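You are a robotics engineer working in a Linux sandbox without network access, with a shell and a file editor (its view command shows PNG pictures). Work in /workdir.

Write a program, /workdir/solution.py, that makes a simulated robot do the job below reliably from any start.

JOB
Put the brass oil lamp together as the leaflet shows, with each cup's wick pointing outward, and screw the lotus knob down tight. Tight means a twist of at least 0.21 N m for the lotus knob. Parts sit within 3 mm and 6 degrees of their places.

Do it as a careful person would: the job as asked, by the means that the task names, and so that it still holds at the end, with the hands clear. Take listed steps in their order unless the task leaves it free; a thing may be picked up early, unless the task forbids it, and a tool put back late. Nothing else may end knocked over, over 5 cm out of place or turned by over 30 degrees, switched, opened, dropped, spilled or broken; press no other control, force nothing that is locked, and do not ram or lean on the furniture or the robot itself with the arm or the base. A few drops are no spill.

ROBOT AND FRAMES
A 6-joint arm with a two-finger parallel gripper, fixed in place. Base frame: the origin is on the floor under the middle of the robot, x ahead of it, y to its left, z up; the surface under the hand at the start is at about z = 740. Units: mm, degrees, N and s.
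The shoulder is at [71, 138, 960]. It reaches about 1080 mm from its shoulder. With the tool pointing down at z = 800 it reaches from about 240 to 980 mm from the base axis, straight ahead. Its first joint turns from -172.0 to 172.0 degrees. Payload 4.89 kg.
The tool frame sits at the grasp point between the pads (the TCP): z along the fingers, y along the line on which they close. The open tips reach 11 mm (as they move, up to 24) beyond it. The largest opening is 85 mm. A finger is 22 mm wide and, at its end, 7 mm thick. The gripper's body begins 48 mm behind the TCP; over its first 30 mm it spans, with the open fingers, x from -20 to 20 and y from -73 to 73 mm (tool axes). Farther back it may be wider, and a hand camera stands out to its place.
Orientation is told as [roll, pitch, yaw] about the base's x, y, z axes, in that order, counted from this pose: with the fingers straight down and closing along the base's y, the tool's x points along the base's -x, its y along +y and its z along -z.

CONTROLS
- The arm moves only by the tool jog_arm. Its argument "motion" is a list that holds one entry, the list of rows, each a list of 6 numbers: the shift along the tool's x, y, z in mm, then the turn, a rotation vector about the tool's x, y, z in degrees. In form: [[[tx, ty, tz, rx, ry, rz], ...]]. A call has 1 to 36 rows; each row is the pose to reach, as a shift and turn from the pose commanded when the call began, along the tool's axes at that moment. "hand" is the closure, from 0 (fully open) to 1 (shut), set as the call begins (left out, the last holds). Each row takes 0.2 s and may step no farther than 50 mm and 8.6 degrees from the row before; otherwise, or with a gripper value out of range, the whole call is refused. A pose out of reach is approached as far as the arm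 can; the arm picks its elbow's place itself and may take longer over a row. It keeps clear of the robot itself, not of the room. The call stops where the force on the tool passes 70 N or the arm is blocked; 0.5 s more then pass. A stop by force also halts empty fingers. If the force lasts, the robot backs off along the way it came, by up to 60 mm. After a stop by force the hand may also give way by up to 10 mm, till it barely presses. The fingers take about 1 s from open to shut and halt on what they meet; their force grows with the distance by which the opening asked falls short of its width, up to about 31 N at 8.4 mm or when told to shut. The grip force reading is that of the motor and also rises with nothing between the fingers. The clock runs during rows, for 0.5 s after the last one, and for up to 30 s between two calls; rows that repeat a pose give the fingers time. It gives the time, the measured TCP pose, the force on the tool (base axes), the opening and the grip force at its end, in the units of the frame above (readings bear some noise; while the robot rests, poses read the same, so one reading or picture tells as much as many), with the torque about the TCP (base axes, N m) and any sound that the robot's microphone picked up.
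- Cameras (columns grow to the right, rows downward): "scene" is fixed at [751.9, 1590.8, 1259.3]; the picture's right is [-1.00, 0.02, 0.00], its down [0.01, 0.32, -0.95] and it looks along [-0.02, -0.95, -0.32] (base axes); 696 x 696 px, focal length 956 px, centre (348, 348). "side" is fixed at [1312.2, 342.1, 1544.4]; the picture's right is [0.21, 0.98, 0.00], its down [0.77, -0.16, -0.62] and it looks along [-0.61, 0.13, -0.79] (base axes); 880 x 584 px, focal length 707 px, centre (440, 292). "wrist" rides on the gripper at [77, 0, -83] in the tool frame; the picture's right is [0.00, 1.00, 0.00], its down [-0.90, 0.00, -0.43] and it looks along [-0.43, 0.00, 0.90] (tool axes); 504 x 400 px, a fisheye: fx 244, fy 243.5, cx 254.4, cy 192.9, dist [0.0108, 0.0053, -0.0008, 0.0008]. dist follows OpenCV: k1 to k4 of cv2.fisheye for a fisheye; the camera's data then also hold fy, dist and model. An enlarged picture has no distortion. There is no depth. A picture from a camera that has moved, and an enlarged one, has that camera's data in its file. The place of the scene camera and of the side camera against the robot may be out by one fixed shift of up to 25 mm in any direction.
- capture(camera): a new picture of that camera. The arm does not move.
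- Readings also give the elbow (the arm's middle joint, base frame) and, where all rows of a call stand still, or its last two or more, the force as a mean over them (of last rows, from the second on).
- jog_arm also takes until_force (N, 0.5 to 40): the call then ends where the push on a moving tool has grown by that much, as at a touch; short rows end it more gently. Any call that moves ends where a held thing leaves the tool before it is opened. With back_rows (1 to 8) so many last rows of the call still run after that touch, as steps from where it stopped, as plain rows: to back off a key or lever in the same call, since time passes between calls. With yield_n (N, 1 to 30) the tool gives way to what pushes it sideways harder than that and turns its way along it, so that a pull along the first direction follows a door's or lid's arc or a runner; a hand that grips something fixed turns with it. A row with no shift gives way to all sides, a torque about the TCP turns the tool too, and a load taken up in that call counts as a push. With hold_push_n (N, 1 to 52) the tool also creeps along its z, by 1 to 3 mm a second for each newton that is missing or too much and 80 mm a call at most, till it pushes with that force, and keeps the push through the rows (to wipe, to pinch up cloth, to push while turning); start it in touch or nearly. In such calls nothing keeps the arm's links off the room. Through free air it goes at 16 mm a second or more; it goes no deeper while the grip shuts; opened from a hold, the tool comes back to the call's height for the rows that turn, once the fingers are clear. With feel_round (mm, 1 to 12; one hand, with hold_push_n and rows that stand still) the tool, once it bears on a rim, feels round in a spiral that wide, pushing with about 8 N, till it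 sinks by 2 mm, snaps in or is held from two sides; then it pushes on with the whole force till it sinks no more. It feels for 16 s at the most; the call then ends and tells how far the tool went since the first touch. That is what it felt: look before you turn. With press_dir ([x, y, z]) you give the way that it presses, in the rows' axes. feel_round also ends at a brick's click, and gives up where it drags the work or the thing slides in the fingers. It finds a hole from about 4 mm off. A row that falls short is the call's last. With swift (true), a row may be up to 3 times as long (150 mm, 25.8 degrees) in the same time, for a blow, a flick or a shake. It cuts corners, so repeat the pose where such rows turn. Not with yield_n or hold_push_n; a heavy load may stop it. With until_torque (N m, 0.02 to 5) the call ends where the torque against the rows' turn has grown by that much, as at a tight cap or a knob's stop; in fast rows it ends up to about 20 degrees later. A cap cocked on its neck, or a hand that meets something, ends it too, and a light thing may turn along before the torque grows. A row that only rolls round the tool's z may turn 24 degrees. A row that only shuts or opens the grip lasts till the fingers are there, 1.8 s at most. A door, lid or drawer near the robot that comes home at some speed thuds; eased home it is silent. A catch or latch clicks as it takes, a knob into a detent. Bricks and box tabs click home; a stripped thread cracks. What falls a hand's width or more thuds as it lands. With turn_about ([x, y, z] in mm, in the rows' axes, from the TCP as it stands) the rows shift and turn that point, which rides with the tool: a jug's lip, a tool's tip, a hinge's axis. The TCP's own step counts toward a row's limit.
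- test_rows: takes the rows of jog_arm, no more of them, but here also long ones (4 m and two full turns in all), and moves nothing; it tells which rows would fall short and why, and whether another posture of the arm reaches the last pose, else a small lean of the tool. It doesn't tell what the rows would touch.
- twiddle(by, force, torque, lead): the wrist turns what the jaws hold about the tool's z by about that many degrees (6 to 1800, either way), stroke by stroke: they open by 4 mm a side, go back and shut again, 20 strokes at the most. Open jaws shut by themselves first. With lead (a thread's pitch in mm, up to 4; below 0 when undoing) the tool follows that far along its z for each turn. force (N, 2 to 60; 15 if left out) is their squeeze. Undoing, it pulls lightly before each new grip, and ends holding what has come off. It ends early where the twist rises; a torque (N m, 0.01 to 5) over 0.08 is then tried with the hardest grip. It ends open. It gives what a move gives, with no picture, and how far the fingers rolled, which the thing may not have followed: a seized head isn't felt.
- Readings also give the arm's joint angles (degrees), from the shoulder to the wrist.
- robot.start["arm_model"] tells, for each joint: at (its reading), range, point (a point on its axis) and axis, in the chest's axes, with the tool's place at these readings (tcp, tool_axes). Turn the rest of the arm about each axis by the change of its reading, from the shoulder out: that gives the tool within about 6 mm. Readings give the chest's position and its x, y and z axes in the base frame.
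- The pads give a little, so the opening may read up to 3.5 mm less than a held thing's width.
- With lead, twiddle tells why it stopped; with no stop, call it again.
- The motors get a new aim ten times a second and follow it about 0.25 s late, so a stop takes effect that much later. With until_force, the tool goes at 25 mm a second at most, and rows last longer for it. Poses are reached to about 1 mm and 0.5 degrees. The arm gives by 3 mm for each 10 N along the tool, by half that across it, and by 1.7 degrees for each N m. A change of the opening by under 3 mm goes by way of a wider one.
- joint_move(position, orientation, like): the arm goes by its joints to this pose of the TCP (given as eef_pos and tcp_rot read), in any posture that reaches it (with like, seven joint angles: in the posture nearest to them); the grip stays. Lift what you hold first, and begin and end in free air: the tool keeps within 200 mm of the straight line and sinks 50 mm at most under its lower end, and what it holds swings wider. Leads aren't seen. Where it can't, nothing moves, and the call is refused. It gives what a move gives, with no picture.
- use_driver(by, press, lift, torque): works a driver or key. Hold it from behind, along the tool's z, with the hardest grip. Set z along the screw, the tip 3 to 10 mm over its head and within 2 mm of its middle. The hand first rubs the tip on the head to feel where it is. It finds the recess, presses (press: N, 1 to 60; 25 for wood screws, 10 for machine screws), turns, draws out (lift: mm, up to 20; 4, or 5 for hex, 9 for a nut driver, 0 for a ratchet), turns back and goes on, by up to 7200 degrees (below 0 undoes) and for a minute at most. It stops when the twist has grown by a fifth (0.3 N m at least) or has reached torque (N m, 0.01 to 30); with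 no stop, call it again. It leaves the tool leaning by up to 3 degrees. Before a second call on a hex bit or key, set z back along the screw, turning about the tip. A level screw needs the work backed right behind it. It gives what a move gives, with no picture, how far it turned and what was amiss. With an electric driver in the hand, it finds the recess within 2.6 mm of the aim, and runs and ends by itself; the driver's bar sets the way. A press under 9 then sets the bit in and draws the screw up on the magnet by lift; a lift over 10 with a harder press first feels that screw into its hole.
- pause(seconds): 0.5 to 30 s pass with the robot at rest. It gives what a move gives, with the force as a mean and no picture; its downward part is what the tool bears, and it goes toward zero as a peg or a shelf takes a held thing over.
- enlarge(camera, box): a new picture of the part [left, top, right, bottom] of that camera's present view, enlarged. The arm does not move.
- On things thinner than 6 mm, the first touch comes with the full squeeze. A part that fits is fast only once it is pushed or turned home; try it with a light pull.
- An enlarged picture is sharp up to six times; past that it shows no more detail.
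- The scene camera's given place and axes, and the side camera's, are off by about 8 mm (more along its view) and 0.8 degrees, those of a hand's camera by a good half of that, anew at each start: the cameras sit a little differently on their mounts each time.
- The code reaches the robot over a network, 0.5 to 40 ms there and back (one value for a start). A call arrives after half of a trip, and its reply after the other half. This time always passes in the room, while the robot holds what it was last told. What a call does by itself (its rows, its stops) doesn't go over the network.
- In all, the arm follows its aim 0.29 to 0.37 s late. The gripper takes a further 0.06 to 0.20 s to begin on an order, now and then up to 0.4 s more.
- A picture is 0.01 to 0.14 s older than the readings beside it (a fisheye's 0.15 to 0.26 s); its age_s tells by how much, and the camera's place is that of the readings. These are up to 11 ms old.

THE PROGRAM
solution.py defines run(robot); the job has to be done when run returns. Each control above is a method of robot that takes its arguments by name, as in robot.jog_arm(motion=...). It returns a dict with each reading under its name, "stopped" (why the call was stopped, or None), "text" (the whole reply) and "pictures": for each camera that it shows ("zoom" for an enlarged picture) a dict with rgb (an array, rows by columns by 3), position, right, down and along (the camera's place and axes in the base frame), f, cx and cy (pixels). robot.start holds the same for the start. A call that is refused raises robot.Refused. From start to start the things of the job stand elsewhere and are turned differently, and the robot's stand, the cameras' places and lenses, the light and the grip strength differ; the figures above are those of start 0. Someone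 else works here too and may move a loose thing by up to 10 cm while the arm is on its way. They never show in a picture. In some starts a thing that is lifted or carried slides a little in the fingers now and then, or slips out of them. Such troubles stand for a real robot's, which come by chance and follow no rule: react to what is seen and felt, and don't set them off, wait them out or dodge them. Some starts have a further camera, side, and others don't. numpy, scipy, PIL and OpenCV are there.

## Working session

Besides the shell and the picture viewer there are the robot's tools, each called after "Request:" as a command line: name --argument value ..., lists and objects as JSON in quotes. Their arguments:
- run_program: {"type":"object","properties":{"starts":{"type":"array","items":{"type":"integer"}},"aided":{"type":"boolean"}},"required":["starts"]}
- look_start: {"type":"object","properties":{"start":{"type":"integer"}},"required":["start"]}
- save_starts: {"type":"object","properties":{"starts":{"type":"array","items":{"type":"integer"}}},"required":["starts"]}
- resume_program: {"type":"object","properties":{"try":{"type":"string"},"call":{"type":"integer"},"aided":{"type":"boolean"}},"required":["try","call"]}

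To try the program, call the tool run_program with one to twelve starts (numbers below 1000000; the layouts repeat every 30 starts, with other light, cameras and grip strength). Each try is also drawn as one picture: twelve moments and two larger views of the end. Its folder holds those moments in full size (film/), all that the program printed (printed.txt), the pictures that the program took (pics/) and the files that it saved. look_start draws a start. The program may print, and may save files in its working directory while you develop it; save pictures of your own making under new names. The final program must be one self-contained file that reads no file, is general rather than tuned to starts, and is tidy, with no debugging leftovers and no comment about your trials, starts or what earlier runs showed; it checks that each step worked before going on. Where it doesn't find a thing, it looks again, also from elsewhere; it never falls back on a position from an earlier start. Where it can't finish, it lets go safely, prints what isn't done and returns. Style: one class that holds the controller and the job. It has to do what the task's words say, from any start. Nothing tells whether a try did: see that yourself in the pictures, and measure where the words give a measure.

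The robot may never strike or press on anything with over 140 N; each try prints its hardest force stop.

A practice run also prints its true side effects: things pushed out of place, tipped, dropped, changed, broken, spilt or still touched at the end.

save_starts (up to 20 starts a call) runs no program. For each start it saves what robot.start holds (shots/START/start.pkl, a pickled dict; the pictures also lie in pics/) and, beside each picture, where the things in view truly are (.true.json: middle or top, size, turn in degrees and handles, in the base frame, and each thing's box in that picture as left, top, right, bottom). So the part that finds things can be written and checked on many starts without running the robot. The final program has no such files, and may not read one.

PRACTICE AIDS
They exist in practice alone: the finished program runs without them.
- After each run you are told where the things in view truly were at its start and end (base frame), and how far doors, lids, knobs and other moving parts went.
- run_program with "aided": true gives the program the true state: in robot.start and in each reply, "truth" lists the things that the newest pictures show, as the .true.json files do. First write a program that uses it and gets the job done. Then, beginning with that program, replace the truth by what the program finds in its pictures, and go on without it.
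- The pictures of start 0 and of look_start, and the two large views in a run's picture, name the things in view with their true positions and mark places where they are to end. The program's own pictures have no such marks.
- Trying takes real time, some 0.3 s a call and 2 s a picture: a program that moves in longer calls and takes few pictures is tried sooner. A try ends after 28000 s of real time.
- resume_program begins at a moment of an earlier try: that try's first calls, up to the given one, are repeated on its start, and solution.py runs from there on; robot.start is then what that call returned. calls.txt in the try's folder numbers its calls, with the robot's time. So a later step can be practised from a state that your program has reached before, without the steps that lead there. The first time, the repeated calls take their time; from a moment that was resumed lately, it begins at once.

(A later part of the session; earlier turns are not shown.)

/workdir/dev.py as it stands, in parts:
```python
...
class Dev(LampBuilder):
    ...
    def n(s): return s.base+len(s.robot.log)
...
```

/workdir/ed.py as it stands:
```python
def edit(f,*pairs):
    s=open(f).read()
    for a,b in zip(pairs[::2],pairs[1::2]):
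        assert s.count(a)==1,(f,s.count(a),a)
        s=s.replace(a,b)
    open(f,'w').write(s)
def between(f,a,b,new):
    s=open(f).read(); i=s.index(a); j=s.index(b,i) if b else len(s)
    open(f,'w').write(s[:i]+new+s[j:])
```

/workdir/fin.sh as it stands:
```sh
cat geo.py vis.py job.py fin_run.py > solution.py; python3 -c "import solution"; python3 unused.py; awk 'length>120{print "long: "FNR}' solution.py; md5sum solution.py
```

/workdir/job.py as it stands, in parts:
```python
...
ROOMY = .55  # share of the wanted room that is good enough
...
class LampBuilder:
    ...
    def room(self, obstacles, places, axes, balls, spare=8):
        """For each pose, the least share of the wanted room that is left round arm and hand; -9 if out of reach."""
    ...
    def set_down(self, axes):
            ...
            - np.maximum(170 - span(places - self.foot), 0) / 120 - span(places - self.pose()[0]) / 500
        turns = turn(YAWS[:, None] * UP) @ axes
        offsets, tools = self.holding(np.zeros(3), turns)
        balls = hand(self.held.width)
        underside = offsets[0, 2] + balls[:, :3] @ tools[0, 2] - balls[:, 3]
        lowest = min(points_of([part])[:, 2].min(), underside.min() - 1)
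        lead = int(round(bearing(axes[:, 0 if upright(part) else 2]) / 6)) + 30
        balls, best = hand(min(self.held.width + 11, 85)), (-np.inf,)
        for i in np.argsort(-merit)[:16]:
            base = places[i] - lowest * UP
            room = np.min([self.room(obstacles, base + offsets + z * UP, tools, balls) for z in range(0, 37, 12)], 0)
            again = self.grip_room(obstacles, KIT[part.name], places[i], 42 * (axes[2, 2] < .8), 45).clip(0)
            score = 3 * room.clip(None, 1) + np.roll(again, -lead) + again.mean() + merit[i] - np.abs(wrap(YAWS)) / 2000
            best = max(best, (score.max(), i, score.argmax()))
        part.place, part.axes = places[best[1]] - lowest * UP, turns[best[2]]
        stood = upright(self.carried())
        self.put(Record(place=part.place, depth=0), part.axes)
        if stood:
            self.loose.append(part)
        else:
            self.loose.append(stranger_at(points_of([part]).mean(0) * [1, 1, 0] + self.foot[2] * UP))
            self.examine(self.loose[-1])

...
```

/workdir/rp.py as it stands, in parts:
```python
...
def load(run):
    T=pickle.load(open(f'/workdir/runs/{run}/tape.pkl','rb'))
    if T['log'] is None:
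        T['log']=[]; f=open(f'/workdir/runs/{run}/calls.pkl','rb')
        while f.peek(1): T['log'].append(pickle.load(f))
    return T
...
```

```bash
cd /workdir && python3 - <<'E'
from ed import edit
edit('job.py',
"""        for i in np.argsort(-merit)[:16]:
            base""","""        for tried, i in enumerate(np.argsort(-merit)):
            base""",
"""            best = max(best, (score.max(), i, score.argmax()))
""","""            best = max(best, (score.max(), i, score.argmax(), room[score.argmax()]))
            if tried >= 15 and best[3] > ROOMY:
                break
""")
E
sh fin.sh; sed -n 1,12p harness.py; (time python3 mc.py 34,150,162,164) 2>&1 | cut -c1-260
```

```text
8972231ef6eecc318cd98ee5e914c2c2  solution.py
"""plans whole jobs offline with the true layouts"""
import time
from replay import *
from summ2 import things
LF=pickle.load(open('leaflets.pkl','rb'))
MAPS={int(k.split('start')[1]):v for k,v in pickle.load(open('v/clouds2.pkl','rb')).items()}
def sheet(t,foot):
    n=heading(t['yaw']+90); c=np.array(t['centre'])
    if (foot-c)@n<0: n=-n
    return Record(name='leaflet',axes=turn(bearing(n)*UP),place=c*[1,1,0]+740*UP-52*n,skin=np.r_[BOARD,SOLE])
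class Sim(LampBuilder):
    def __init__(s,st):
34 L1 bell collar t180 r972 foot340 pa33 => ok 17s | bell collar r973 room 0.81 t28; aside bell collar 164; ->125; aside bell collar 0; ->0
150 L16 bell collar t180 r811 foot174 pa32 => ok 63s | aside bell collar 83; ->125; aside bell collar 168; ->0
162 L16 bell collar t180 r752 foot186 pa10 => ok 27s | aside bell collar 136; ->125; aside bell collar 33; ->0
164 L17 bell collar t180 r700 foot203 pa41 => ok 19s | aside bell collar 17; ->125; aside bell collar 1; ->0

real	2m8.358s
user	2m8.125s
sys	0m0.148s
```

```bash
cd /workdir && cp solution.py old/final_B.py
```

```text
(no output)
```

Request:
run_program --starts '[106,107,108,109,110,111]' --aided false

```text
start 106: the program ran to its end; ended at 1264 s after 557 calls; force stops 0; side effects: none; picture: runs/039_start106/film.png
truly, at the start (base frame, mm): lamp foot middle [269.0, 805.0, 855.0], turned 91.0 degrees; bell collar middle [385.0, 729.0, 752.0], turned 138.0 degrees; long stem middle [486.0, 831.0, 765.0], turned -135.0 degrees; wide ring middle [219.0, 697.0, 749.0], turned 146.0 degrees; five-armed carrier middle [507.0, 654.0, 751.0], turned -179.0 degrees; short stem middle [549.0, 910.0, 758.0], turned -124.0 degrees; top bowl middle [345.0, 626.0, 753.0], turned 113.0 degrees; small bead middle [390.0, 799.0, 747.0], turned -72.0 degrees; oil cup middle [221.0, 599.0, 754.0], turned -97.0 degrees; oil cup middle [59.0, 775.0, 754.0], turned 65.0 degrees; oil cup middle [129.0, 734.0, 754.0], turned 101.0 degrees; oil cup middle [380.0, 891.0, 754.0], turned -163.0 degrees; oil cup middle [126.0, 628.0, 754.0], turned -180.0 degrees; lotus knob middle [53.0, 611.0, 766.0], turned -30.0 degrees; leaflet middle [307.0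, 421.0, 873.0], turned 178.0 degrees
truly, at the end (base frame, mm): lamp foot middle [269.0, 805.0, 855.0], turned 91.0 degrees; bell collar middle [269.0, 805.0, 782.0], turned 138.0 degrees; long stem middle [268.0, 805.0, 819.0], turned -134.0 degrees; wide ring middle [269.0, 805.0, 853.0], turned 164.0 degrees; five-armed carrier middle [273.0, 809.0, 873.0], turned 131.0 degrees; short stem middle [268.0, 805.0, 902.0], turned -124.0 degrees; top bowl middle [268.0, 805.0, 933.0], turned 113.0 degrees; small bead middle [269.0, 805.0, 953.0], turned -73.0 degrees; oil cup middle [253.0, 736.0, 881.0], turned -103.0 degrees; oil cup middle [322.0, 851.0, 881.0], turned 41.0 degrees; oil cup middle [241.0, 870.0, 881.0], turned 111.0 degrees; oil cup middle [328.0, 768.0, 881.0], turned -30.0 degrees; oil cup middle [199.0, 799.0, 881.0], turned -175.0 degrees; lotus knob middle [269.0, 805.0, 986.0], turned -51.0 degrees; leaflet middle [308.0, 422.0, 873.0], turned 178.0 degrees
Trouble: the fingers did not close on the oil cup.
The lamp is built and its knob is tight.

start 107: the program ran to its end; ended at 1258 s after 628 calls; force stops 0; side effects: none; picture: runs/039_start107/film.png
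truly, at the start (base frame, mm): lamp foot middle [772.0, 521.0, 855.0], turned -127.0 degrees; bell collar middle [653.0, 439.0, 752.0], turned -31.0 degrees; long stem middle [833.0, 396.0, 765.0], turned 62.0 degrees; wide ring middle [891.0, 304.0, 749.0], turned 179.0 degrees; five-armed carrier middle [762.0, 205.0, 751.0], turned 147.0 degrees; short stem middle [962.0, 392.0, 758.0], turned -44.0 degrees; top bowl middle [655.0, 301.0, 753.0], turned 37.0 degrees; small bead middle [629.0, 571.0, 747.0], turned -155.0 degrees; oil cup middle [609.0, 731.0, 754.0], turned -32.0 degrees; oil cup middle [511.0, 646.0, 754.0], turned 64.0 degrees; oil cup middle [458.0, 438.0, 754.0], turned -131.0 degrees; oil cup middle [519.0, 540.0, 754.0], turned -35.0 degrees; oil cup middle [702.0, 388.0, 754.0], turned -145.0 degrees; lotus knob middle [605.0, 644.0, 766.0], turned 37.0 degrees; leaflet middle [419.0, 219.0, 873.0], turned 134.0 degrees; star die middle [336.0, 576.0, 748.0], turned -45.0 degrees
truly, at the end (base frame, mm): lamp foot middle [763.0, 525.0, 855.0], turned -144.0 degrees; bell collar middle [763.0, 525.0, 782.0], turned 3.0 degrees; long stem middle [763.0, 525.0, 819.0], turned 56.0 degrees; wide ring middle [764.0, 525.0, 853.0], turned 158.0 degrees; five-armed carrier middle [767.0, 530.0, 873.0], turned 144.0 degrees; short stem middle [763.0, 524.0, 902.0], turned -54.0 degrees; top bowl middle [764.0, 525.0, 933.0], turned 25.0 degrees; small bead middle [763.0, 525.0, 953.0], turned -167.0 degrees; oil cup middle [696.0, 504.0, 881.0], turned -163.0 degrees; oil cup middle [805.0, 582.0, 881.0], turned 53.0 degrees; oil cup middle [722.0, 581.0, 881.0], turned 126.0 degrees; oil cup middle [830.0, 503.0, 881.0], turned -17.0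 degrees; oil cup middle [763.0, 454.0, 881.0], turned -90.0 degrees; lotus knob middle [763.0, 525.0, 986.0], turned 6.0 degrees
Trouble: the wide ring is not where it was.
Trouble: the lamp is no longer where it was.
The lamp is built and its knob is tight.

start 108: the program ran to its end; ended at 1298 s after 615 calls; force stops 0; side effects: none; picture: runs/039_start108/film.png
truly, at the start (base frame, mm): lamp foot middle [679.0, 348.0, 855.0], turned -121.0 degrees; bell collar middle [875.0, 424.0, 752.0], turned 27.0 degrees; long stem middle [888.0, 305.0, 765.0], turned 173.0 degrees; wide ring middle [536.0, 248.0, 749.0], turned 117.0 degrees; five-armed carrier middle [751.0, 98.0, 751.0], turned 121.0 degrees; short stem middle [801.0, 298.0, 758.0], turned -46.0 degrees; top bowl middle [864.0, 187.0, 753.0], turned -44.0 degrees; small bead middle [480.0, 291.0, 747.0], turned -93.0 degrees; oil cup middle [600.0, 505.0, 754.0], turned -144.0 degrees; oil cup middle [548.0, 613.0, 754.0], turned 92.0 degrees; oil cup middle [710.0, 567.0, 754.0], turned 105.0 degrees; oil cup middle [795.0, 450.0, 754.0], turned -105.0 degrees; oil cup middle [414.0, 470.0, 754.0], turned 98.0 degrees; lotus knob middle [444.0, 329.0, 766.0], turned 50.0 degrees; leaflet middle [389.0, 160.0, 873.0], turned 139.0 degrees
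truly, at the end (base frame, mm): lamp foot middle [703.0, 428.0, 855.0], turned -122.0 degrees; bell collar middle [704.0, 428.0, 782.0], turned 24.0 degrees; long stem middle [703.0, 428.0, 819.0], turned 163.0 degrees; wide ring middle [703.0, 428.0, 853.0], turned 117.0 degrees; five-armed carrier middle [709.0, 427.0, 873.0], turned 86.0 degrees; short stem middle [703.0, 427.0, 902.0], turned -46.0 degrees; top bowl middle [703.0, 428.0, 933.0], turned -44.0 degrees; small bead middle [703.0, 428.0, 953.0], turned -93.0 degrees; oil cup middle [721.0, 359.0, 881.0], turned -76.0 degrees; oil cup middle [729.0, 493.0, 881.0], turned 68.0 degrees; oil cup middle [643.0, 389.0, 881.0], turned -147.0 degrees; oil cup middle [649.0, 472.0, 881.0], turned 143.0 degrees; oil cup middle [773.0, 423.0, 881.0], turned -4.0 degrees; lotus knob middle [703.0, 428.0, 986.0], turned 30.0 degrees
Trouble: the lamp foot is no longer where it was.
Trouble: the bell collar slipped out of the fingers.
Trouble: the arm was stopped on its way.
The lamp is built and its knob is tight.

start 109: the program ran to its end; ended at 1225 s after 556 calls; force stops 0; side effects: none; picture: runs/039_start109/film.png
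truly, at the start (base frame, mm): lamp foot middle [653.0, 378.0, 855.0], turned 175.0 degrees; bell collar middle [810.0, 284.0, 752.0], turned 120.0 degrees; long stem middle [863.0, 246.0, 765.0], turned 51.0 degrees; wide ring middle [776.0, 436.0, 749.0], turned 132.0 degrees; five-armed carrier middle [716.0, 151.0, 751.0], turned -40.0 degrees; short stem middle [608.0, 225.0, 758.0], turned -150.0 degrees; top bowl middle [367.0, 439.0, 753.0], turned 21.0 degrees; small bead middle [722.0, 523.0, 747.0], turned -93.0 degrees; oil cup middle [558.0, 691.0, 754.0], turned 10.0 degrees; oil cup middle [626.0, 614.0, 754.0], turned 89.0 degrees; oil cup middle [888.0, 341.0, 754.0], turned 171.0 degrees; oil cup middle [499.0, 474.0, 754.0], turned 81.0 degrees; oil cup middle [502.0, 319.0, 754.0], turned 54.0 degrees; lotus knob middle [495.0, 661.0, 766.0], turned 25.0 degrees; leaflet middle [455.0, 100.0, 873.0], turned 130.0 degrees
truly, at the end (base frame, mm): lamp foot middle [653.0, 378.0, 855.0], turned 175.0 degrees; bell collar middle [654.0, 379.0, 782.0], turned 117.0 degrees; long stem middle [653.0, 377.0, 819.0], turned -29.0 degrees; wide ring middle [654.0, 379.0, 853.0], turned 132.0 degrees; five-armed carrier middle [648.0, 375.0, 873.0], turned -60.0 degrees; short stem middle [653.0, 378.0, 902.0], turned -162.0 degrees; top bowl middle [654.0, 379.0, 933.0], turned 22.0 degrees; small bead middle [653.0, 379.0, 953.0], turned -98.0 degrees; oil cup middle [682.0, 443.0, 881.0], turned 67.0 degrees; oil cup middle [723.0, 371.0, 881.0], turned -5.0 degrees; oil cup middle [593.0, 342.0, 881.0], turned -150.0 degrees; oil cup middle [601.0, 425.0, 881.0], turned 138.0 degrees; oil cup middle [669.0, 309.0, 881.0], turned -78.0 degrees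; lotus knob middle [653.0, 378.0, 986.0], turned 8.0 degrees
Trouble: the long stem slipped out of the fingers.
The lamp is built and its knob is tight.

start 110: the program ran to its end; ended at 1007 s after 437 calls; force stops 0; side effects: none; picture: runs/039_start110/film.png
truly, at the start (base frame, mm): lamp foot middle [214.0, 725.0, 855.0], turned -173.0 degrees; bell collar middle [455.0, 808.0, 752.0], turned 44.0 degrees; long stem middle [509.0, 732.0, 765.0], turned -93.0 degrees; wide ring middle [341.0, 751.0, 749.0], turned 80.0 degrees; five-armed carrier middle [433.0, 630.0, 751.0], turned 179.0 degrees; short stem middle [455.0, 871.0, 758.0], turned -29.0 degrees; top bowl middle [245.0, 538.0, 753.0], turned 126.0 degrees; small bead middle [-21.0, 654.0, 747.0], turned -146.0 degrees; oil cup middle [325.0, 850.0, 754.0], turned -34.0 degrees; oil cup middle [7.0, 591.0, 754.0], turned -2.0 degrees; oil cup middle [92.0, 811.0, 754.0], turned 152.0 degrees; oil cup middle [-28.0, 820.0, 754.0], turned -127.0 degrees; oil cup middle [104.0, 581.0, 754.0], turned 45.0 degrees; lotus knob middle [29.0, 739.0, 766.0], turned 28.0 degrees; leaflet middle [203.0, 332.0, 873.0], turned 179.0 degrees
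truly, at the end (base frame, mm): lamp foot middle [214.0, 725.0, 855.0], turned -173.0 degrees; bell collar middle [213.0, 724.0, 782.0], turned 46.0 degrees; long stem middle [213.0, 725.0, 819.0], turned -94.0 degrees; wide ring middle [213.0, 725.0, 853.0], turned 80.0 degrees; five-armed carrier middle [211.0, 730.0, 873.0], turned -157.0 degrees; short stem middle [214.0, 725.0, 902.0], turned -40.0 degrees; top bowl middle [214.0, 725.0, 933.0], turned 126.0 degrees; small bead middle [213.0, 725.0, 953.0], turned -156.0 degrees; oil cup middle [143.0, 718.0, 881.0], turned -175.0 degrees; oil cup middle [266.0, 772.0, 881.0], turned 41.0 degrees; oil cup middle [198.0, 655.0, 881.0], turned -103.0 degrees; oil cup middle [274.0, 689.0, 881.0], turned -29.0 degrees; oil cup middle [185.0, 790.0, 881.0], turned 112.0 degrees; lotus knob middle [214.0, 725.0, 986.0], turned 4.0 degrees
The lamp is built and its knob is tight.

start 111: the program ran to its end; ended at 995 s after 440 calls; force stops 0; side effects: none; picture: runs/039_start111/film.png
truly, at the start (base frame, mm): lamp foot middle [539.0, -502.0, 855.0], turned 136.0 degrees; bell collar middle [471.0, -338.0, 752.0], turned -1.0 degrees; long stem middle [555.0, -236.0, 765.0], turned 128.0 degrees; wide ring middle [594.0, -181.0, 749.0], turned 98.0 degrees; five-armed carrier middle [689.0, -346.0, 751.0], turned -3.0 degrees; short stem middle [397.0, -401.0, 758.0], turned 0.0 degrees; top bowl middle [681.0, -564.0, 753.0], turned 47.0 degrees; small bead middle [537.0, -732.0, 747.0], turned -122.0 degrees; oil cup middle [400.0, -713.0, 754.0], turned 130.0 degrees; oil cup middle [216.0, -530.0, 754.0], turned -66.0 degrees; oil cup middle [636.0, -633.0, 754.0], turned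 152.0 degrees; oil cup middle [324.0, -656.0, 754.0], turned -172.0 degrees; oil cup middle [454.0, -653.0, 754.0], turned -43.0 degrees; lotus knob middle [301.0, -457.0, 766.0], turned -81.0 degrees; brass die middle [180.0, -661.0, 748.0], turned 45.0 degrees; press barrel middle [251.0, -718.0, 768.0], turned 45.0 degrees
truly, at the end (base frame, mm): lamp foot middle [539.0, -502.0, 855.0], turned 136.0 degrees; bell collar middle [539.0, -502.0, 782.0], turned 4.0 degrees; long stem middle [538.0, -503.0, 819.0], turned 125.0 degrees; wide ring middle [539.0, -502.0, 853.0], turned 97.0 degrees; five-armed carrier middle [538.0, -508.0, 873.0], turned 1.0 degrees; short stem middle [538.0, -503.0, 902.0], turned -10.0 degrees; top bowl middle [539.0, -502.0, 933.0], turned 46.0 degrees; small bead middle [538.0, -502.0, 953.0], turned -122.0 degrees; oil cup middle [579.0, -445.0, 881.0], turned 54.0 degrees; oil cup middle [540.0, -572.0, 881.0], turned -88.0 degrees; oil cup middle [472.0, -526.0, 881.0], turned -160.0 degrees; oil cup middle [496.0, -446.0, 881.0], turned 127.0 degrees; oil cup middle [605.0, -523.0, 881.0], turned -16.0 degrees; lotus knob middle [539.0, -502.0, 986.0], turned -111.0 degrees
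The lamp is built and its knob is tight.
```

```bash
cd /workdir; md5sum solution.py old/final_B.py; ls runs/039_start107 runs/039_start107/film; cat calls.py pm.py; head -c 1500 runs/039_start107/calls.txt
```

```text
8972231ef6eecc318cd98ee5e914c2c2  solution.py
8972231ef6eecc318cd98ee5e914c2c2  old/final_B.py
runs/039_start107:
calls.txt
film
film.png
pics
printed.txt
solution.py

runs/039_start107/film:
00_0s.png
01_30s.png
02_72s.png
03_139s.png
04_216s.png
05_303s.png
06_398s.png
07_558s.png
08_770s.png
09_954s.png
10_1124s.png
11_1258s.png
import pickle,sys,numpy as np
import rp; d=rp.load(sys.argv[1].split('/')[-1]); a,b=int(sys.argv[2]),int(sys.argv[3]); names=sys.argv[4:]
for i in range(a-1,min(b,len(d['log']))):
    n,k,r=d['log'][i]
    o=[i+1,n[:3]]
    if 'eef_pos' in r: o+=[round(r['clock']),r['eef_pos'],[round(x) for x in r['tcp_rot']],'w',r['gripper_width'],r['wrist_force'],(r['stopped'] or '')[:45],r.get('sound') or r.get('sounds') or '']
    for t in r.get('truth') or []:
        if any(x in t['name'] for x in names): o+=['|',*[int(x) for x in t['centre']],f"y{t['yaw']:.0f}",f"t{t['tilt']}"]
    print(*o)
"""pm.py RUN a b [cols scale]: tiles the pictures taken between two calls of an unaided run"""
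import sys,glob,json,cv2,numpy as np
R='runs/'+sys.argv[1]; calls=[l.split() for l in open(R+'/calls.txt')]
cs=[c for c in calls if c[3] in('capture','enlarge')]
ps=sorted(glob.glob(R+'/pics/*.png'),key=lambda f:int(f.split('/')[-1].split('_')[0])); ps=[p for p in ps if '/000_' not in p]
assert len(cs)==len(ps),(len(cs),len(ps))
want=set()
for w in sys.argv[2].split(','):
    a,_,b=w.partition('-'); want|=set(range(int(a),int(b or a)+1))
n=int(sys.argv[3]) if len(sys.argv)>3 else 4; S=int(sys.argv[4]) if len(sys.argv)>4 else 320
ims=[]
for c,p in zip(cs,ps):
    if int(c[0]) in want:
        i=cv2.imread(p); k=S/max(i.shape[:2]); i=cv2.resize(i,None,fx=k,fy=k,interpolation=cv2.INTER_AREA)
        i=np.pad(i,((0,S-i.shape[0]),(0,S-i.shape[1]),(0,0))); j=json.load(open(p[:-3]+'json'))
        cv2.putText(i,f"{c[0]} {c[1]}s {np.round(j['position']).astype(int).tolist()}",(4,14),0,0.45,(0,255,255),1); ims.append(i)
while len(ims)%n: ims.append(ims[0]*0)
cv2.imwrite('v/a.png',np.vstack([np.hstack(ims[i:i+n]) for i in range(0,len(ims),n)]))
1 1.3 s jog_arm
2 1.4 s capture
3 7.1 s jog_arm
4 9.2 s jog_arm
5 9.2 s capture
6 9.3 s enlarge
7 11.2 s jog_arm
8 11.2 s capture
9 14.3 s jog_arm
10 14.3 s capture
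11 16.2 s jog_arm
12 16.2 s capture
13 19.9 s jog_arm
14 19.9 s capture
15 21.8 s jog_arm
16 21.8 s capture
17 24.9 s jog_arm
18 24.9 s capture
19 24.9 s enlarge
20 26.8 s jog_arm
21 26.9 s capture
22 30.1 s jog_arm
23 30.1 s capture
24 30.2 s enlarge
25 32.1 s jog_arm
26 32.1 s capture
27 35.4 s jog_arm
28 35.4 s capture
29 35.5 s enlarge
30 37.3 s jog_arm
31 37.4 s capture
32 40.6 s jog_arm
33 40.7 s capture
34 40.7 s enlarge
35 42.6 s jog_arm
36 42.6 s capture
37 45.9 s jog_arm
38 45.9 s capture
39 47.8 s jog_arm
40 47.8 s capture
41 51.5 s jog_arm
42 51.5 s capture
43 53.4 s jog_arm
44 53.4 s capture
45 56.1 s jog_arm
46 56.1 s capture
47 56.1 s enlarge
48 58.0 s jog_arm
49 58.0 s capture
50 72.2 s jog_arm
51 72.2 s enlarge
52 75.8 s jog_arm
53 75.8 s enlarge
54 79.6 s jog_arm
55 79.6 s enlarge
56 82.2 s jog_arm
57 82.2 s enlarge
58 86.2 s jog_arm
59 86.2 s enlarge
60 90.6 s jog_arm
61 90.6 s enlarge
62 107.9 s jog_arm
63 112.9 s jog_arm
64 115.1 s jog_arm
65 115.2 s enlarge
66 129.1 s jog_arm
67 132.8 s jog_arm
68 132.8 s capture
69 135.7 s jog_arm
70 135.7 s capture
71 139.2 s jog_arm
72 139.3 s capture
73 142.4 s jog_arm
74 142.4 s capture
75 145.9 s jog_arm
76 145.9 s capture
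77 149.3 s jog_arm
78 149.3 s capture
79 152.6 s jog_arm
80 152.6 s capture
81 155.8 s jog_arm
82 155.8 s capture
83 159.5 s jog_arm
```

View /workdir/runs/039_start107/film.png

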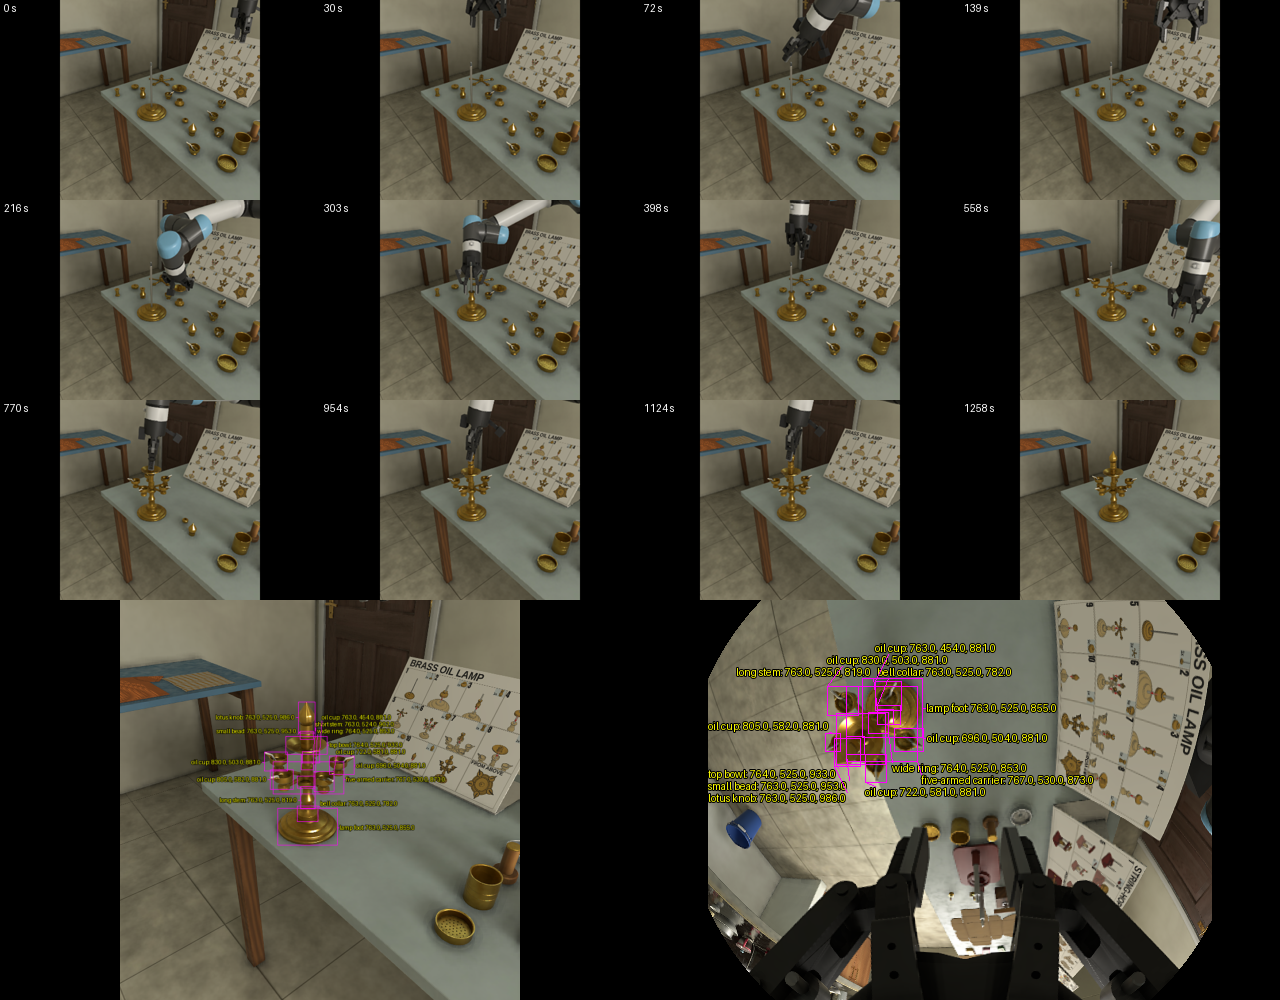

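```bash
cd /workdir && awk '$2>820' runs/039_start107/calls.txt | awk '{printf "%s:%s:%s ", $1,$2,substr($4,1,3)} END{print ""}' | fold -w 200; cat runs/039_start107/printed.txt
```

```text
452:820.2:jog 453:822.8:jog 454:824.7:jog 455:827.2:jog 456:827.2:enl 457:828.7:jog 458:829.7:jog 459:830.7:jog 460:832.7:jog 461:838.0:jog 462:839.2:jog 463:843.8:jog 464:846.3:jog 465:850.9:jog 466:
852.4:jog 467:857.0:jog 468:858.6:jog 469:863.3:jog 470:864.5:jog 471:869.1:jog 472:870.4:jog 473:875.0:jog 474:876.5:jog 475:881.1:jog 476:882.8:jog 477:887.4:jog 478:888.8:jog 479:893.4:jog 480:895.
1:jog 481:899.7:jog 482:901.2:jog 483:905.8:jog 484:907.5:jog 485:912.1:jog 486:913.5:jog 487:918.1:jog 488:920.2:jog 489:924.8:jog 490:926.1:jog 491:930.7:jog 492:932.4:jog 493:933.2:jog 494:935.3:jo
g 495:935.3:enl 496:938.1:jog 497:940.5:jog 498:941.9:jog 499:943.3:jog 500:948.6:jog 501:949.4:jog 502:954.0:jog 503:955.1:jog 504:959.7:jog 505:961.1:jog 506:965.8:jog 507:967.4:jog 508:972.1:jog 50
9:973.5:jog 510:978.1:jog 511:979.6:jog 512:984.2:jog 513:985.7:jog 514:990.3:jog 515:991.5:jog 516:996.2:jog 517:997.4:jog 518:1002.0:jog 519:1003.7:jog 520:1008.3:jog 521:1009.8:jog 522:1014.4:jog 5
23:1016.0:jog 524:1020.7:jog 525:1022.1:jog 526:1026.8:jog 527:1028.0:jog 528:1032.6:jog 529:1033.8:jog 530:1039.3:jog 531:1041.2:jog 532:1045.9:jog 533:1047.3:jog 534:1051.9:jog 535:1053.0:jog 536:10
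57.6:jog 537:1059.0:jog 538:1063.7:jog 539:1065.3:jog 540:1070.0:jog 541:1071.2:jog 542:1075.8:jog 543:1077.3:jog 544:1081.9:jog 545:1083.4:jog 546:1088.0:jog 547:1089.0:jog 548:1093.5:jog 549:1094.7:
jog 550:1099.3:jog 551:1101.0:jog 552:1105.6:jog 553:1107.0:jog 554:1111.7:jog 555:1113.3:jog 556:1118.0:jog 557:1119.2:jog 558:1123.8:jog 559:1125.3:jog 560:1129.9:jog 561:1131.4:jog 562:1136.0:jog 5
63:1138.1:jog 564:1142.8:jog 565:1144.2:jog 566:1148.8:jog 567:1150.9:jog 568:1155.5:jog 569:1156.8:jog 570:1162.5:jog 571:1163.7:jog 572:1164.7:jog 573:1167.5:jog 574:1169.8:jog 575:1173.4:jog 576:11
73.4:enl 577:1175.2:jog 578:1176.1:jog 579:1180.5:jog 580:1180.5:enl 581:1183.2:jog 582:1183.2:enl 583:1185.9:jog 584:1186.0:enl 585:1191.5:jog 586:1193.8:jog 587:1193.8:enl 588:1196.5:pau 589:1198.8:
jog 590:1198.8:cap 591:1201.7:jog 592:1201.7:cap 593:1205.4:jog 594:1205.4:cap 595:1208.5:jog 596:1208.5:cap 597:1211.8:jog 598:1211.9:cap 599:1215.2:jog 600:1215.2:cap 601:1218.5:jog 602:1218.5:cap 6
03:1221.6:jog 604:1221.6:cap 605:1225.3:jog 606:1225.4:cap 607:1228.2:jog 608:1228.3:cap 609:1233.8:jog 610:1239.2:jog 611:1239.2:enl 612:1243.8:jog 613:1243.9:enl 614:1244.0:enl 615:1247.7:jog 616:12
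47.8:enl 617:1247.8:enl 618:1250.8:jog 619:1250.8:enl 620:1250.9:enl 621:1254.2:jog 622:1254.2:enl 623:1254.4:enl 624:1254.5:enl 625:1254.5:enl 626:1254.6:enl 627:1254.7:enl 628:1258.0:jog 
Trouble: the wide ring is not where it was.
Trouble: the lamp is no longer where it was.
The lamp is built and its knob is tight.
```

```bash
cd /workdir && cat rp.py | head -40; ls -d runs/*/ | tr '\n' ' ' | cut -c1-3000; ls runs/*/calls.pkl 2>/dev/null | wc -l; du -sh runs; free -g
```

```text
"""offline replay of a tape from a snap: at(run,n) -> Dev whose robot replays calls n.."""
import pickle,sys,numpy as np,importlib
def load(run):
    T=pickle.load(open(f'/workdir/runs/{run}/tape.pkl','rb'))
    if T['log'] is None:
        T['log']=[]; f=open(f'/workdir/runs/{run}/calls.pkl','rb')
        while f.peek(1): T['log'].append(pickle.load(f))
    return T
class End(Exception): pass
class Fake:
    class Refused(Exception): pass
    def __init__(s,T,n): s.T=T; s.i=n; s.start=T['start']
    def __getattr__(s,name):
        def call(**k):
            if s.i>=len(s.T['log']): raise End()
            nm,kk,r=s.T['log'][s.i]
            if nm!=name: raise End(f'diverged at {s.i}: {name} vs {nm}')
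            s.i+=1; return r
        return call
def at(S,T,n):
    s=S.Dev.__new__(S.Dev)
    class U(pickle.Unpickler):
        def persistent_load(self,i): return S.Record
        def find_class(self,m,c):
            try: return super().find_class(m,c)
            except Exception: return getattr(S,c)
    import io
    s.__dict__.update(U(io.BytesIO(T['snaps'][n])).load()); s.robot=S.Tape(Fake(T,n)); s.base=n; S.CUR[:]=[s]; S.log('replay')
    for _,_,r in T['log'][:n]: s.robot.see(r)
    return s
runs/003_start0/ runs/004_start0/ runs/005_start0/ runs/006_start5/ runs/007_start0/ runs/007_start15/ runs/007_start16/ runs/007_start17/ runs/007_start22/ runs/007_start5/ runs/007_start6/ runs/007_start9/ runs/008_start16/ runs/008_start6/ runs/009_start16/ runs/010_start16/ runs/011_start6/ runs/012_start16/ runs/013_start23/ runs/013_start7/ runs/014_start0/ runs/015_start1/ runs/015_start10/ runs/015_start2/ runs/015_start3/ runs/015_start4/ runs/015_start5/ runs/015_start6/ runs/015_start7/ runs/015_start8/ runs/015_start9/ runs/016_start3/ runs/016_start6/ runs/017_start6/ runs/018_start6/ runs/019_start6/ runs/020_start6/ runs/021_start21/ runs/021_start3/ runs/021_start6/ runs/022_start1/ runs/022_start10/ runs/022_start12/ runs/022_start2/ runs/022_start4/ runs/022_start7/ runs/022_start8/ runs/022_start9/ runs/023_start13/ runs/023_start14/ runs/023_start19/ runs/023_start8/ runs/024_start1/ runs/024_start17/ runs/024_start2/ runs/025_start0/ runs/025_start10/ runs/025_start11/ runs/025_start14/ runs/025_start16/ runs/025_start5/ runs/025_start7/ runs/025_start9/ runs/026_start16/ runs/027_start0/ runs/027_start11/ runs/027_start16/ runs/027_start5/ runs/028_start0/ runs/028_start11/ runs/028_start16/ runs/028_start5/ runs/029_start5/ runs/030_start5/ runs/031_start20/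 runs/031_start24/ runs/031_start25/ runs/031_start26/ runs/031_start27/ runs/031_start28/ runs/031_start29/ runs/031_start5/ runs/032_start32/ runs/032_start33/ runs/032_start34/ runs/032_start36/ runs/032_start38/ runs/032_start42/ runs/032_start43/ runs/032_start45/ runs/032_start48/ runs/032_start49/ runs/032_start51/ runs/032_start52/ runs/033_start32/ runs/033_start38/ runs/033_start42/ runs/033_start43/ runs/033_start49/ runs/033_start51/ runs/033_start52/ runs/034_start33/ runs/034_start45/ runs/034_start51/ runs/034_start57/ runs/034_start61/ runs/034_start64/ runs/034_start73/ runs/035_start57/ runs/035_start60/ runs/035_start67/ runs/035_start69/ runs/035_start70/ runs/035_start76/ runs/035_start77/ runs/036_start0/ runs/036_start17/ runs/036_start22/ runs/036_start24/ runs/036_start5/ runs/037_start100/ runs/037_start101/ runs/037_start102/ runs/037_start103/ runs/037_start104/ runs/037_start105/ runs/038_start15/ runs/038_start19/ runs/038_start3/ runs/038_start7/ runs/038_start9/ runs/039_start106/ runs/039_start107/ runs/039_start108/ runs/039_start109/ runs/039_start110/ runs/039_start111/ 
31
20G	runs
               total        used        free      shared  buff/cache   available
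Mem:               3           0           3           0           0           3
Swap:              0           0           0
```

```bash
cd /workdir && cat > t58.py <<'E'
import rp,glob,numpy as np,gc,sys
for f in sorted(glob.glob('runs/*/tape.pkl')):
    run=f.split('/')[1]
    if run<'024' or run[:3] in('036','038'): continue
    try: d=rp.load(run)
    except Exception as e: print(run,'x',e); continue
    log=d['log']
    def foot(i,step):
        while 0<=i<len(log):
            for t in log[i][2].get('truth') or []:
                if 'foot' in t['name']: return np.r_[t['centre'][:2],t['yaw']]
            i+=step
        return np.full(3,np.nan)
    idx=[i for i,(n,k,r) in enumerate(log) if n=='twiddle' or 'until_torque' in k]
    if idx:
        i=idx[-1]; n,k,r=log[i]
        print(run,n[:3],len(idx),'tq',r['wrist_torque'],'F',r['wrist_force'],'foot d',(foot(i+1,1)-foot(idx[0]-1,-1)).round(1),(r['stopped'] or '')[:70],flush=True)
    del d,log; gc.collect()
E
timeout 570 python3 t58.py 2>&1 | cut -c1-220
```

```text
024_start1 twi 3 tq [0.0, 0.01, 0.0] F [-0.2, 1.1, 0.2] foot d [0. 0. 0.] the twist at the wrist rose to the torque asked for
024_start17 jog 24 tq [0.02, 0.02, -0.21] F [-0.3, -0.4, -0.5] foot d [-1.  0.  0.] stopped in row 18: the torque grew by the amount asked; the commanded 
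024_start2 twi 3 tq [-0.01, 0.0, 0.05] F [-0.3, -0.4, -0.1] foot d [0. 0. 0.] the twist at the wrist rose to the torque asked for
025_start10 twi 3 tq [-0.01, -0.03, 0.03] F [0.7, -1.2, -1.0] foot d [0. 0. 0.] the twist at the wrist rose to the torque asked for
025_start14 twi 3 tq [-0.01, 0.0, -0.01] F [-0.1, 0.3, -0.4] foot d [0. 0. 0.] the twist at the wrist rose to the torque asked for
025_start7 twi 3 tq [0.0, -0.01, 0.0] F [-1.3, 0.3, 0.1] foot d [0. 0. 0.] the twist at the wrist rose to the torque asked for
025_start9 twi 3 tq [-0.01, 0.01, -0.05] F [-0.9, -0.2, 0.0] foot d [0. 0. 0.] the twist at the wrist rose to the torque asked for
028_start0 twi 3 tq [0.0, 0.02, -0.01] F [0.4, -0.9, -0.5] foot d [0. 0. 0.] the twist at the wrist rose to the torque asked for
028_start11 twi 3 tq [-0.02, -0.03, 0.01] F [-0.3, -0.4, 0.0] foot d [0. 0. 0.] the twist at the wrist rose to the torque asked for
028_start16 twi 3 tq [0.02, 0.01, 0.01] F [0.7, -0.7, 0.1] foot d [0. 0. 0.] the twist at the wrist rose to the torque asked for
031_start20 twi 3 tq [0.01, -0.02, 0.03] F [0.8, 0.1, -0.1] foot d [0. 0. 0.] the twist at the wrist rose to the torque asked for
031_start24 twi 3 tq [0.01, -0.01, 0.0] F [-0.3, -0.2, 0.7] foot d [0. 0. 0.] the twist at the wrist rose to the torque asked for
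031_start25 twi 3 tq [0.01, -0.02, -0.01] F [0.4, 0.3, 0.5] foot d [0. 0. 0.] the twist at the wrist rose to the torque asked for
031_start26 twi 3 tq [-0.05, 0.01, 0.01] F [-0.5, 0.7, 0.0] foot d [0. 0. 0.] the twist at the wrist rose to the torque asked for
031_start28 twi 3 tq [0.03, 0.0, 0.02] F [0.2, 0.1, 0.3] foot d [0. 0. 0.] the twist at the wrist rose to the torque asked for
031_start29 twi 3 tq [0.04, 0.0, 0.02] F [-0.6, 0.0, 0.7] foot d [0. 0. 0.] the twist at the wrist rose to the torque asked for
031_start5 twi 3 tq [0.01, 0.01, 0.02] F [-0.5, 0.0, -0.4] foot d [0. 0. 0.] the twist at the wrist rose to the torque asked for
032_start34 twi 3 tq [0.01, -0.01, 0.0] F [-1.0, -0.6, 1.0] foot d [0. 0. 0.] the twist at the wrist rose to the torque asked for
032_start36 twi 3 tq [0.02, -0.01, 0.01] F [-0.8, 0.0, 0.0] foot d [0. 0. 0.] the twist at the wrist rose to the torque asked for
032_start48 twi 3 tq [-0.02, -0.01, -0.01] F [1.5, -0.6, -0.5] foot d [0. 0. 0.] the twist at the wrist rose to the torque asked for
033_start32 twi 3 tq [-0.04, -0.02, -0.04] F [-0.1, -0.3, -0.4] foot d [0. 0. 0.] the twist at the wrist rose to the torque asked for
033_start38 twi 3 tq [0.02, 0.0, 0.01] F [-0.3, -0.2, -1.1] foot d [0. 0. 0.] the twist at the wrist rose to the torque asked for
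033_start42 twi 3 tq [-0.02, -0.01, -0.02] F [0.0, -0.1, -0.1] foot d [0. 0. 0.] the twist at the wrist rose to the torque asked for
033_start43 twi 3 tq [-0.04, 0.01, 0.03] F [0.2, 0.3, 1.0] foot d [0. 0. 0.] the twist at the wrist rose to the torque asked for
033_start49 twi 3 tq [-0.02, -0.01, -0.04] F [0.2, 0.0, 0.0] foot d [0. 0. 0.] the twist at the wrist rose to the torque asked for
033_start52 twi 3 tq [0.01, -0.03, -0.02] F [-0.3, -0.5, -0.4] foot d [0. 0. 0.] the twist at the wrist rose to the torque asked for
034_start33 twi 3 tq [-0.02, -0.01, 0.0] F [1.1, -0.4, -0.5] foot d [0. 0. 0.] the twist at the wrist rose to the torque asked for
034_start45 twi 3 tq [-0.01, -0.03, 0.0] F [-1.1, -0.7, -0.2] foot d [0. 0. 0.] the twist at the wrist rose to the torque asked for
034_start51 twi 3 tq [0.01, -0.01, -0.03] F [-0.4, -0.3, 0.1] foot d [0. 0. 0.] the twist at the wrist rose to the torque asked for
034_start61 twi 3 tq [0.02, 0.02, 0.0] F [-0.6, -0.1, -0.7] foot d [0. 0. 0.] the twist at the wrist rose to the torque asked for
034_start64 twi 3 tq [0.02, 0.02, -0.01] F [1.2, -0.1, 0.0] foot d [0. 0. 0.] the twist at the wrist rose to the torque asked for
034_start73 twi 3 tq [0.0, -0.02, 0.01] F [0.4, 0.8, -0.4] foot d [0. 0. 0.] the twist at the wrist rose to the torque asked for
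035_start57 twi 3 tq [-0.02, 0.01, -0.01] F [0.3, -0.6, -0.4] foot d [ 0. -1.  0.] the twist at the wrist rose to the torque asked for
035_start60 twi 3 tq [0.02, 0.0, 0.01] F [-0.4, 0.0, 1.0] foot d [0. 0. 0.] the twist at the wrist rose to the torque asked for
035_start67 twi 3 tq [-0.01, -0.01, 0.01] F [0.2, 0.0, -0.1] foot d [0. 0. 0.] the twist at the wrist rose to the torque asked for
035_start70 twi 3 tq [0.0, 0.01, -0.01] F [-0.4, 0.3, 0.5] foot d [0. 0. 0.] the twist at the wrist rose to the torque asked for
035_start76 twi 3 tq [-0.02, 0.02, -0.02] F [0.5, -0.1, 0.3] foot d [0. 0. 0.] the twist at the wrist rose to the torque asked for
035_start77 jog 24 tq [0.01, 0.08, -0.23] F [0.5, 1.4, -1.8] foot d [ 1.  1. -2.] stopped in row 18: the torque grew by the amount asked; the commanded 
```

```bash
cd /workdir && for r in 108 106 109; do echo $r; grep -n pause runs/039_start$r/calls.txt | tr '\n' ';'; echo; done; awk '{printf "%s:%s:%s ", $1,$2,substr($4,1,3)} END{print ""}' runs/039_start108/calls.txt | cut -c1-5200 | fold -w 200 | tail -n +9
```

```text
108
52:52 73.3 s pause;203:203 360.0 s pause;205:205 361.8 s pause;206:206 364.3 s pause;
106
318:318 646.7 s pause;
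109
159:159 289.4 s pause;
235.6:jog 129:235.6:cap 130:239.0:jog 131:239.0:cap 132:242.4:jog 133:242.4:cap 134:245.8:jog 135:245.9:cap 136:249.1:jog 137:249.1:cap 138:252.7:jog 139:252.7:cap 140:255.7:jog 141:255.7:cap 142:259.
2:jog 143:259.2:enl 144:259.2:enl 145:259.3:enl 146:259.4:enl 147:259.4:enl 148:259.5:enl 149:263.3:jog 150:263.3:enl 151:263.4:enl 152:263.4:enl 153:263.5:enl 154:269.4:jog 155:269.4:enl 156:269.4:en
l 157:269.5:enl 158:269.6:enl 159:269.6:enl 160:269.7:enl 161:273.5:jog 162:273.5:enl 163:273.6:enl 164:273.6:enl 165:273.7:enl 166:273.8:enl 167:273.8:enl 168:276.9:jog 169:276.9:enl 170:277.0:enl 17
1:277.0:enl 172:277.1:enl 173:277.2:enl 174:277.3:enl 175:280.8:jog 176:280.8:enl 177:286.1:jog 178:286.2:enl 179:286.3:enl 180:306.8:jog 181:309.7:jog 182:311.8:jog 183:311.8:enl 184:315.2:jog 185:31
6.6:jog 186:317.9:jog 187:319.5:jog 188:320.6:jog 189:329.2:jog 190:330.3:jog 191:333.2:jog 192:335.2:jog 193:337.1:jog 194:338.2:jog 195:339.2:jog 196:347.8:jog 197:347.9:enl 198:351.7:jog 199:353.2:
jog 200:354.7:jog 201:356.2:jog 202:357.5:jog 203:360.0:pau 204:360.7:jog 205:361.8:pau 206:364.3:pau 207:365.2:jog 208:370.8:jog 209:370.8:cap 210:373.8:jog 211:373.8:cap 212:377.4:jog 213:377.5:cap 
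214:380.6:jog 215:380.7:cap 216:384.1:jog 217:384.1:cap 218:387.5:jog 219:387.5:cap 220:390.9:jog 221:390.9:cap 222:394.1:jog 223:394.1:cap 224:397.7:jog 225:397.7:cap 226:400.7:jog 227:400.7:cap 228:
404.1:jog 229:404.1:enl 230:404.2:enl 231:404.2:enl 232:404.3:enl 233:404.4:enl 234:404.4:enl 235:404.5:enl 236:408.3:jog 237:408.3:enl 238:408.4:enl 239:408.5:enl 240:408.6:enl 241:408.6:enl 242:414.
5:jog 243:414.5:enl 244:414.6:enl 245:414.7:enl 246:414.7:enl 247:414.8:enl 248:414.9:enl 249:418.5:jog 250:418.5:enl 251:418.6:enl 252:418.6:enl 253:418.7:enl 254:418.8:enl 255:418.9:enl 256:418.9:en
l 257:422.0:jog 258:422.0:enl 259:422.1:enl 260:425.6:jog 261:425.6:enl 262:425.7:enl 263:430.9:jog 264:431.0:enl 265:431.1:enl 266:449.1:jog 267:449.1:enl 268:451.1:jog 269:454.0:jog 270:455.9:jog 27
1:455.9:enl 272:459.1:jog 273:459.1:enl 274:465.2:jog 275:467.9:jog 276:469.8:jog 277:469.8:enl 278:480.4:jog 279:481.9:jog 280:484.0:jog 281:484.1:enl 282:487.9:jog 283:489.4:jog 284:491.5:jog 285:49
3.1:jog 286:494.4:jog 287:497.1:jog 288:498.1:jog 289:499.8:jog 290:499.9:enl 291:501.4:jog 292:504.3:jog 293:512.7:jog 294:514.8:jog 295:516.1:jog 296:518.4:jog 297:523.4:jog 298:523.4:enl 299:530.2:
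jog 300:530.2:enl 301:533.8:jog 302:535.3:jog 303:536.8:jog 304:538.3:jog 305:539.4:jog 306:542.4:jog 307:543.5:jog 308:545.2:jog 309:545.2:enl 310:546.9:jog 311:549.7:jog 312:557.2:jog 313:559.3:jog 
314:560.6:jog 315:562.7:jog 316:565.9:jog 317:565.9:enl 318:571.9:jog 319:571.9:enl 320:575.4:jog 321:576.9:jog 322:578.4:jog 323:580.0:jog 324:581.1:jog 325:584.0:jog 326:585.1:jog 327:586.8:jog 328:
586.9:enl 329:588.4:jog 330:591.3:jog 331:596.7:jog 332:599.4:jog 333:600.7:jog 334:602.4:jog 335:605.4:jog 336:605.4:enl 337:613.4:jog 338:613.5:enl 339:616.9:jog 340:618.4:jog 341:619.8:jog 342:620.
7:jog 343:621.8:jog 344:625.3:jog 345:626.6:jog 346:628.3:jog 347:628.3:enl 348:629.9:jog 349:633.0:jog 350:637.7:jog 351:639.2:jog 352:640.7:jog 353:642.4:jog 354:645.2:jog 355:645.2:enl 356:648.2:jo
g 357:648.2:enl 358:654.9:jog 359:659.6:jog 360:659.6:enl 361:663.0:jog 362:664.5:jog 363:666.0:jog 364:667.6:jog 365:668.7:jog 366:671.8:jog 367:671.8:enl 368:673.5:jog 369:674.6:jog 370:677.3:jog 37
1:678.5:jog 372:679.6:jog 373:680.7:jog 374:682.7:jog 375:688.2:jog 376:689.9:jog 377:694.2:jog 378:694.2:enl 379:699.0:jog 380:699.0:enl 381:702.4:jog 382:703.9:jog 383:705.2:jog 384:706.7:jog 385:70
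```

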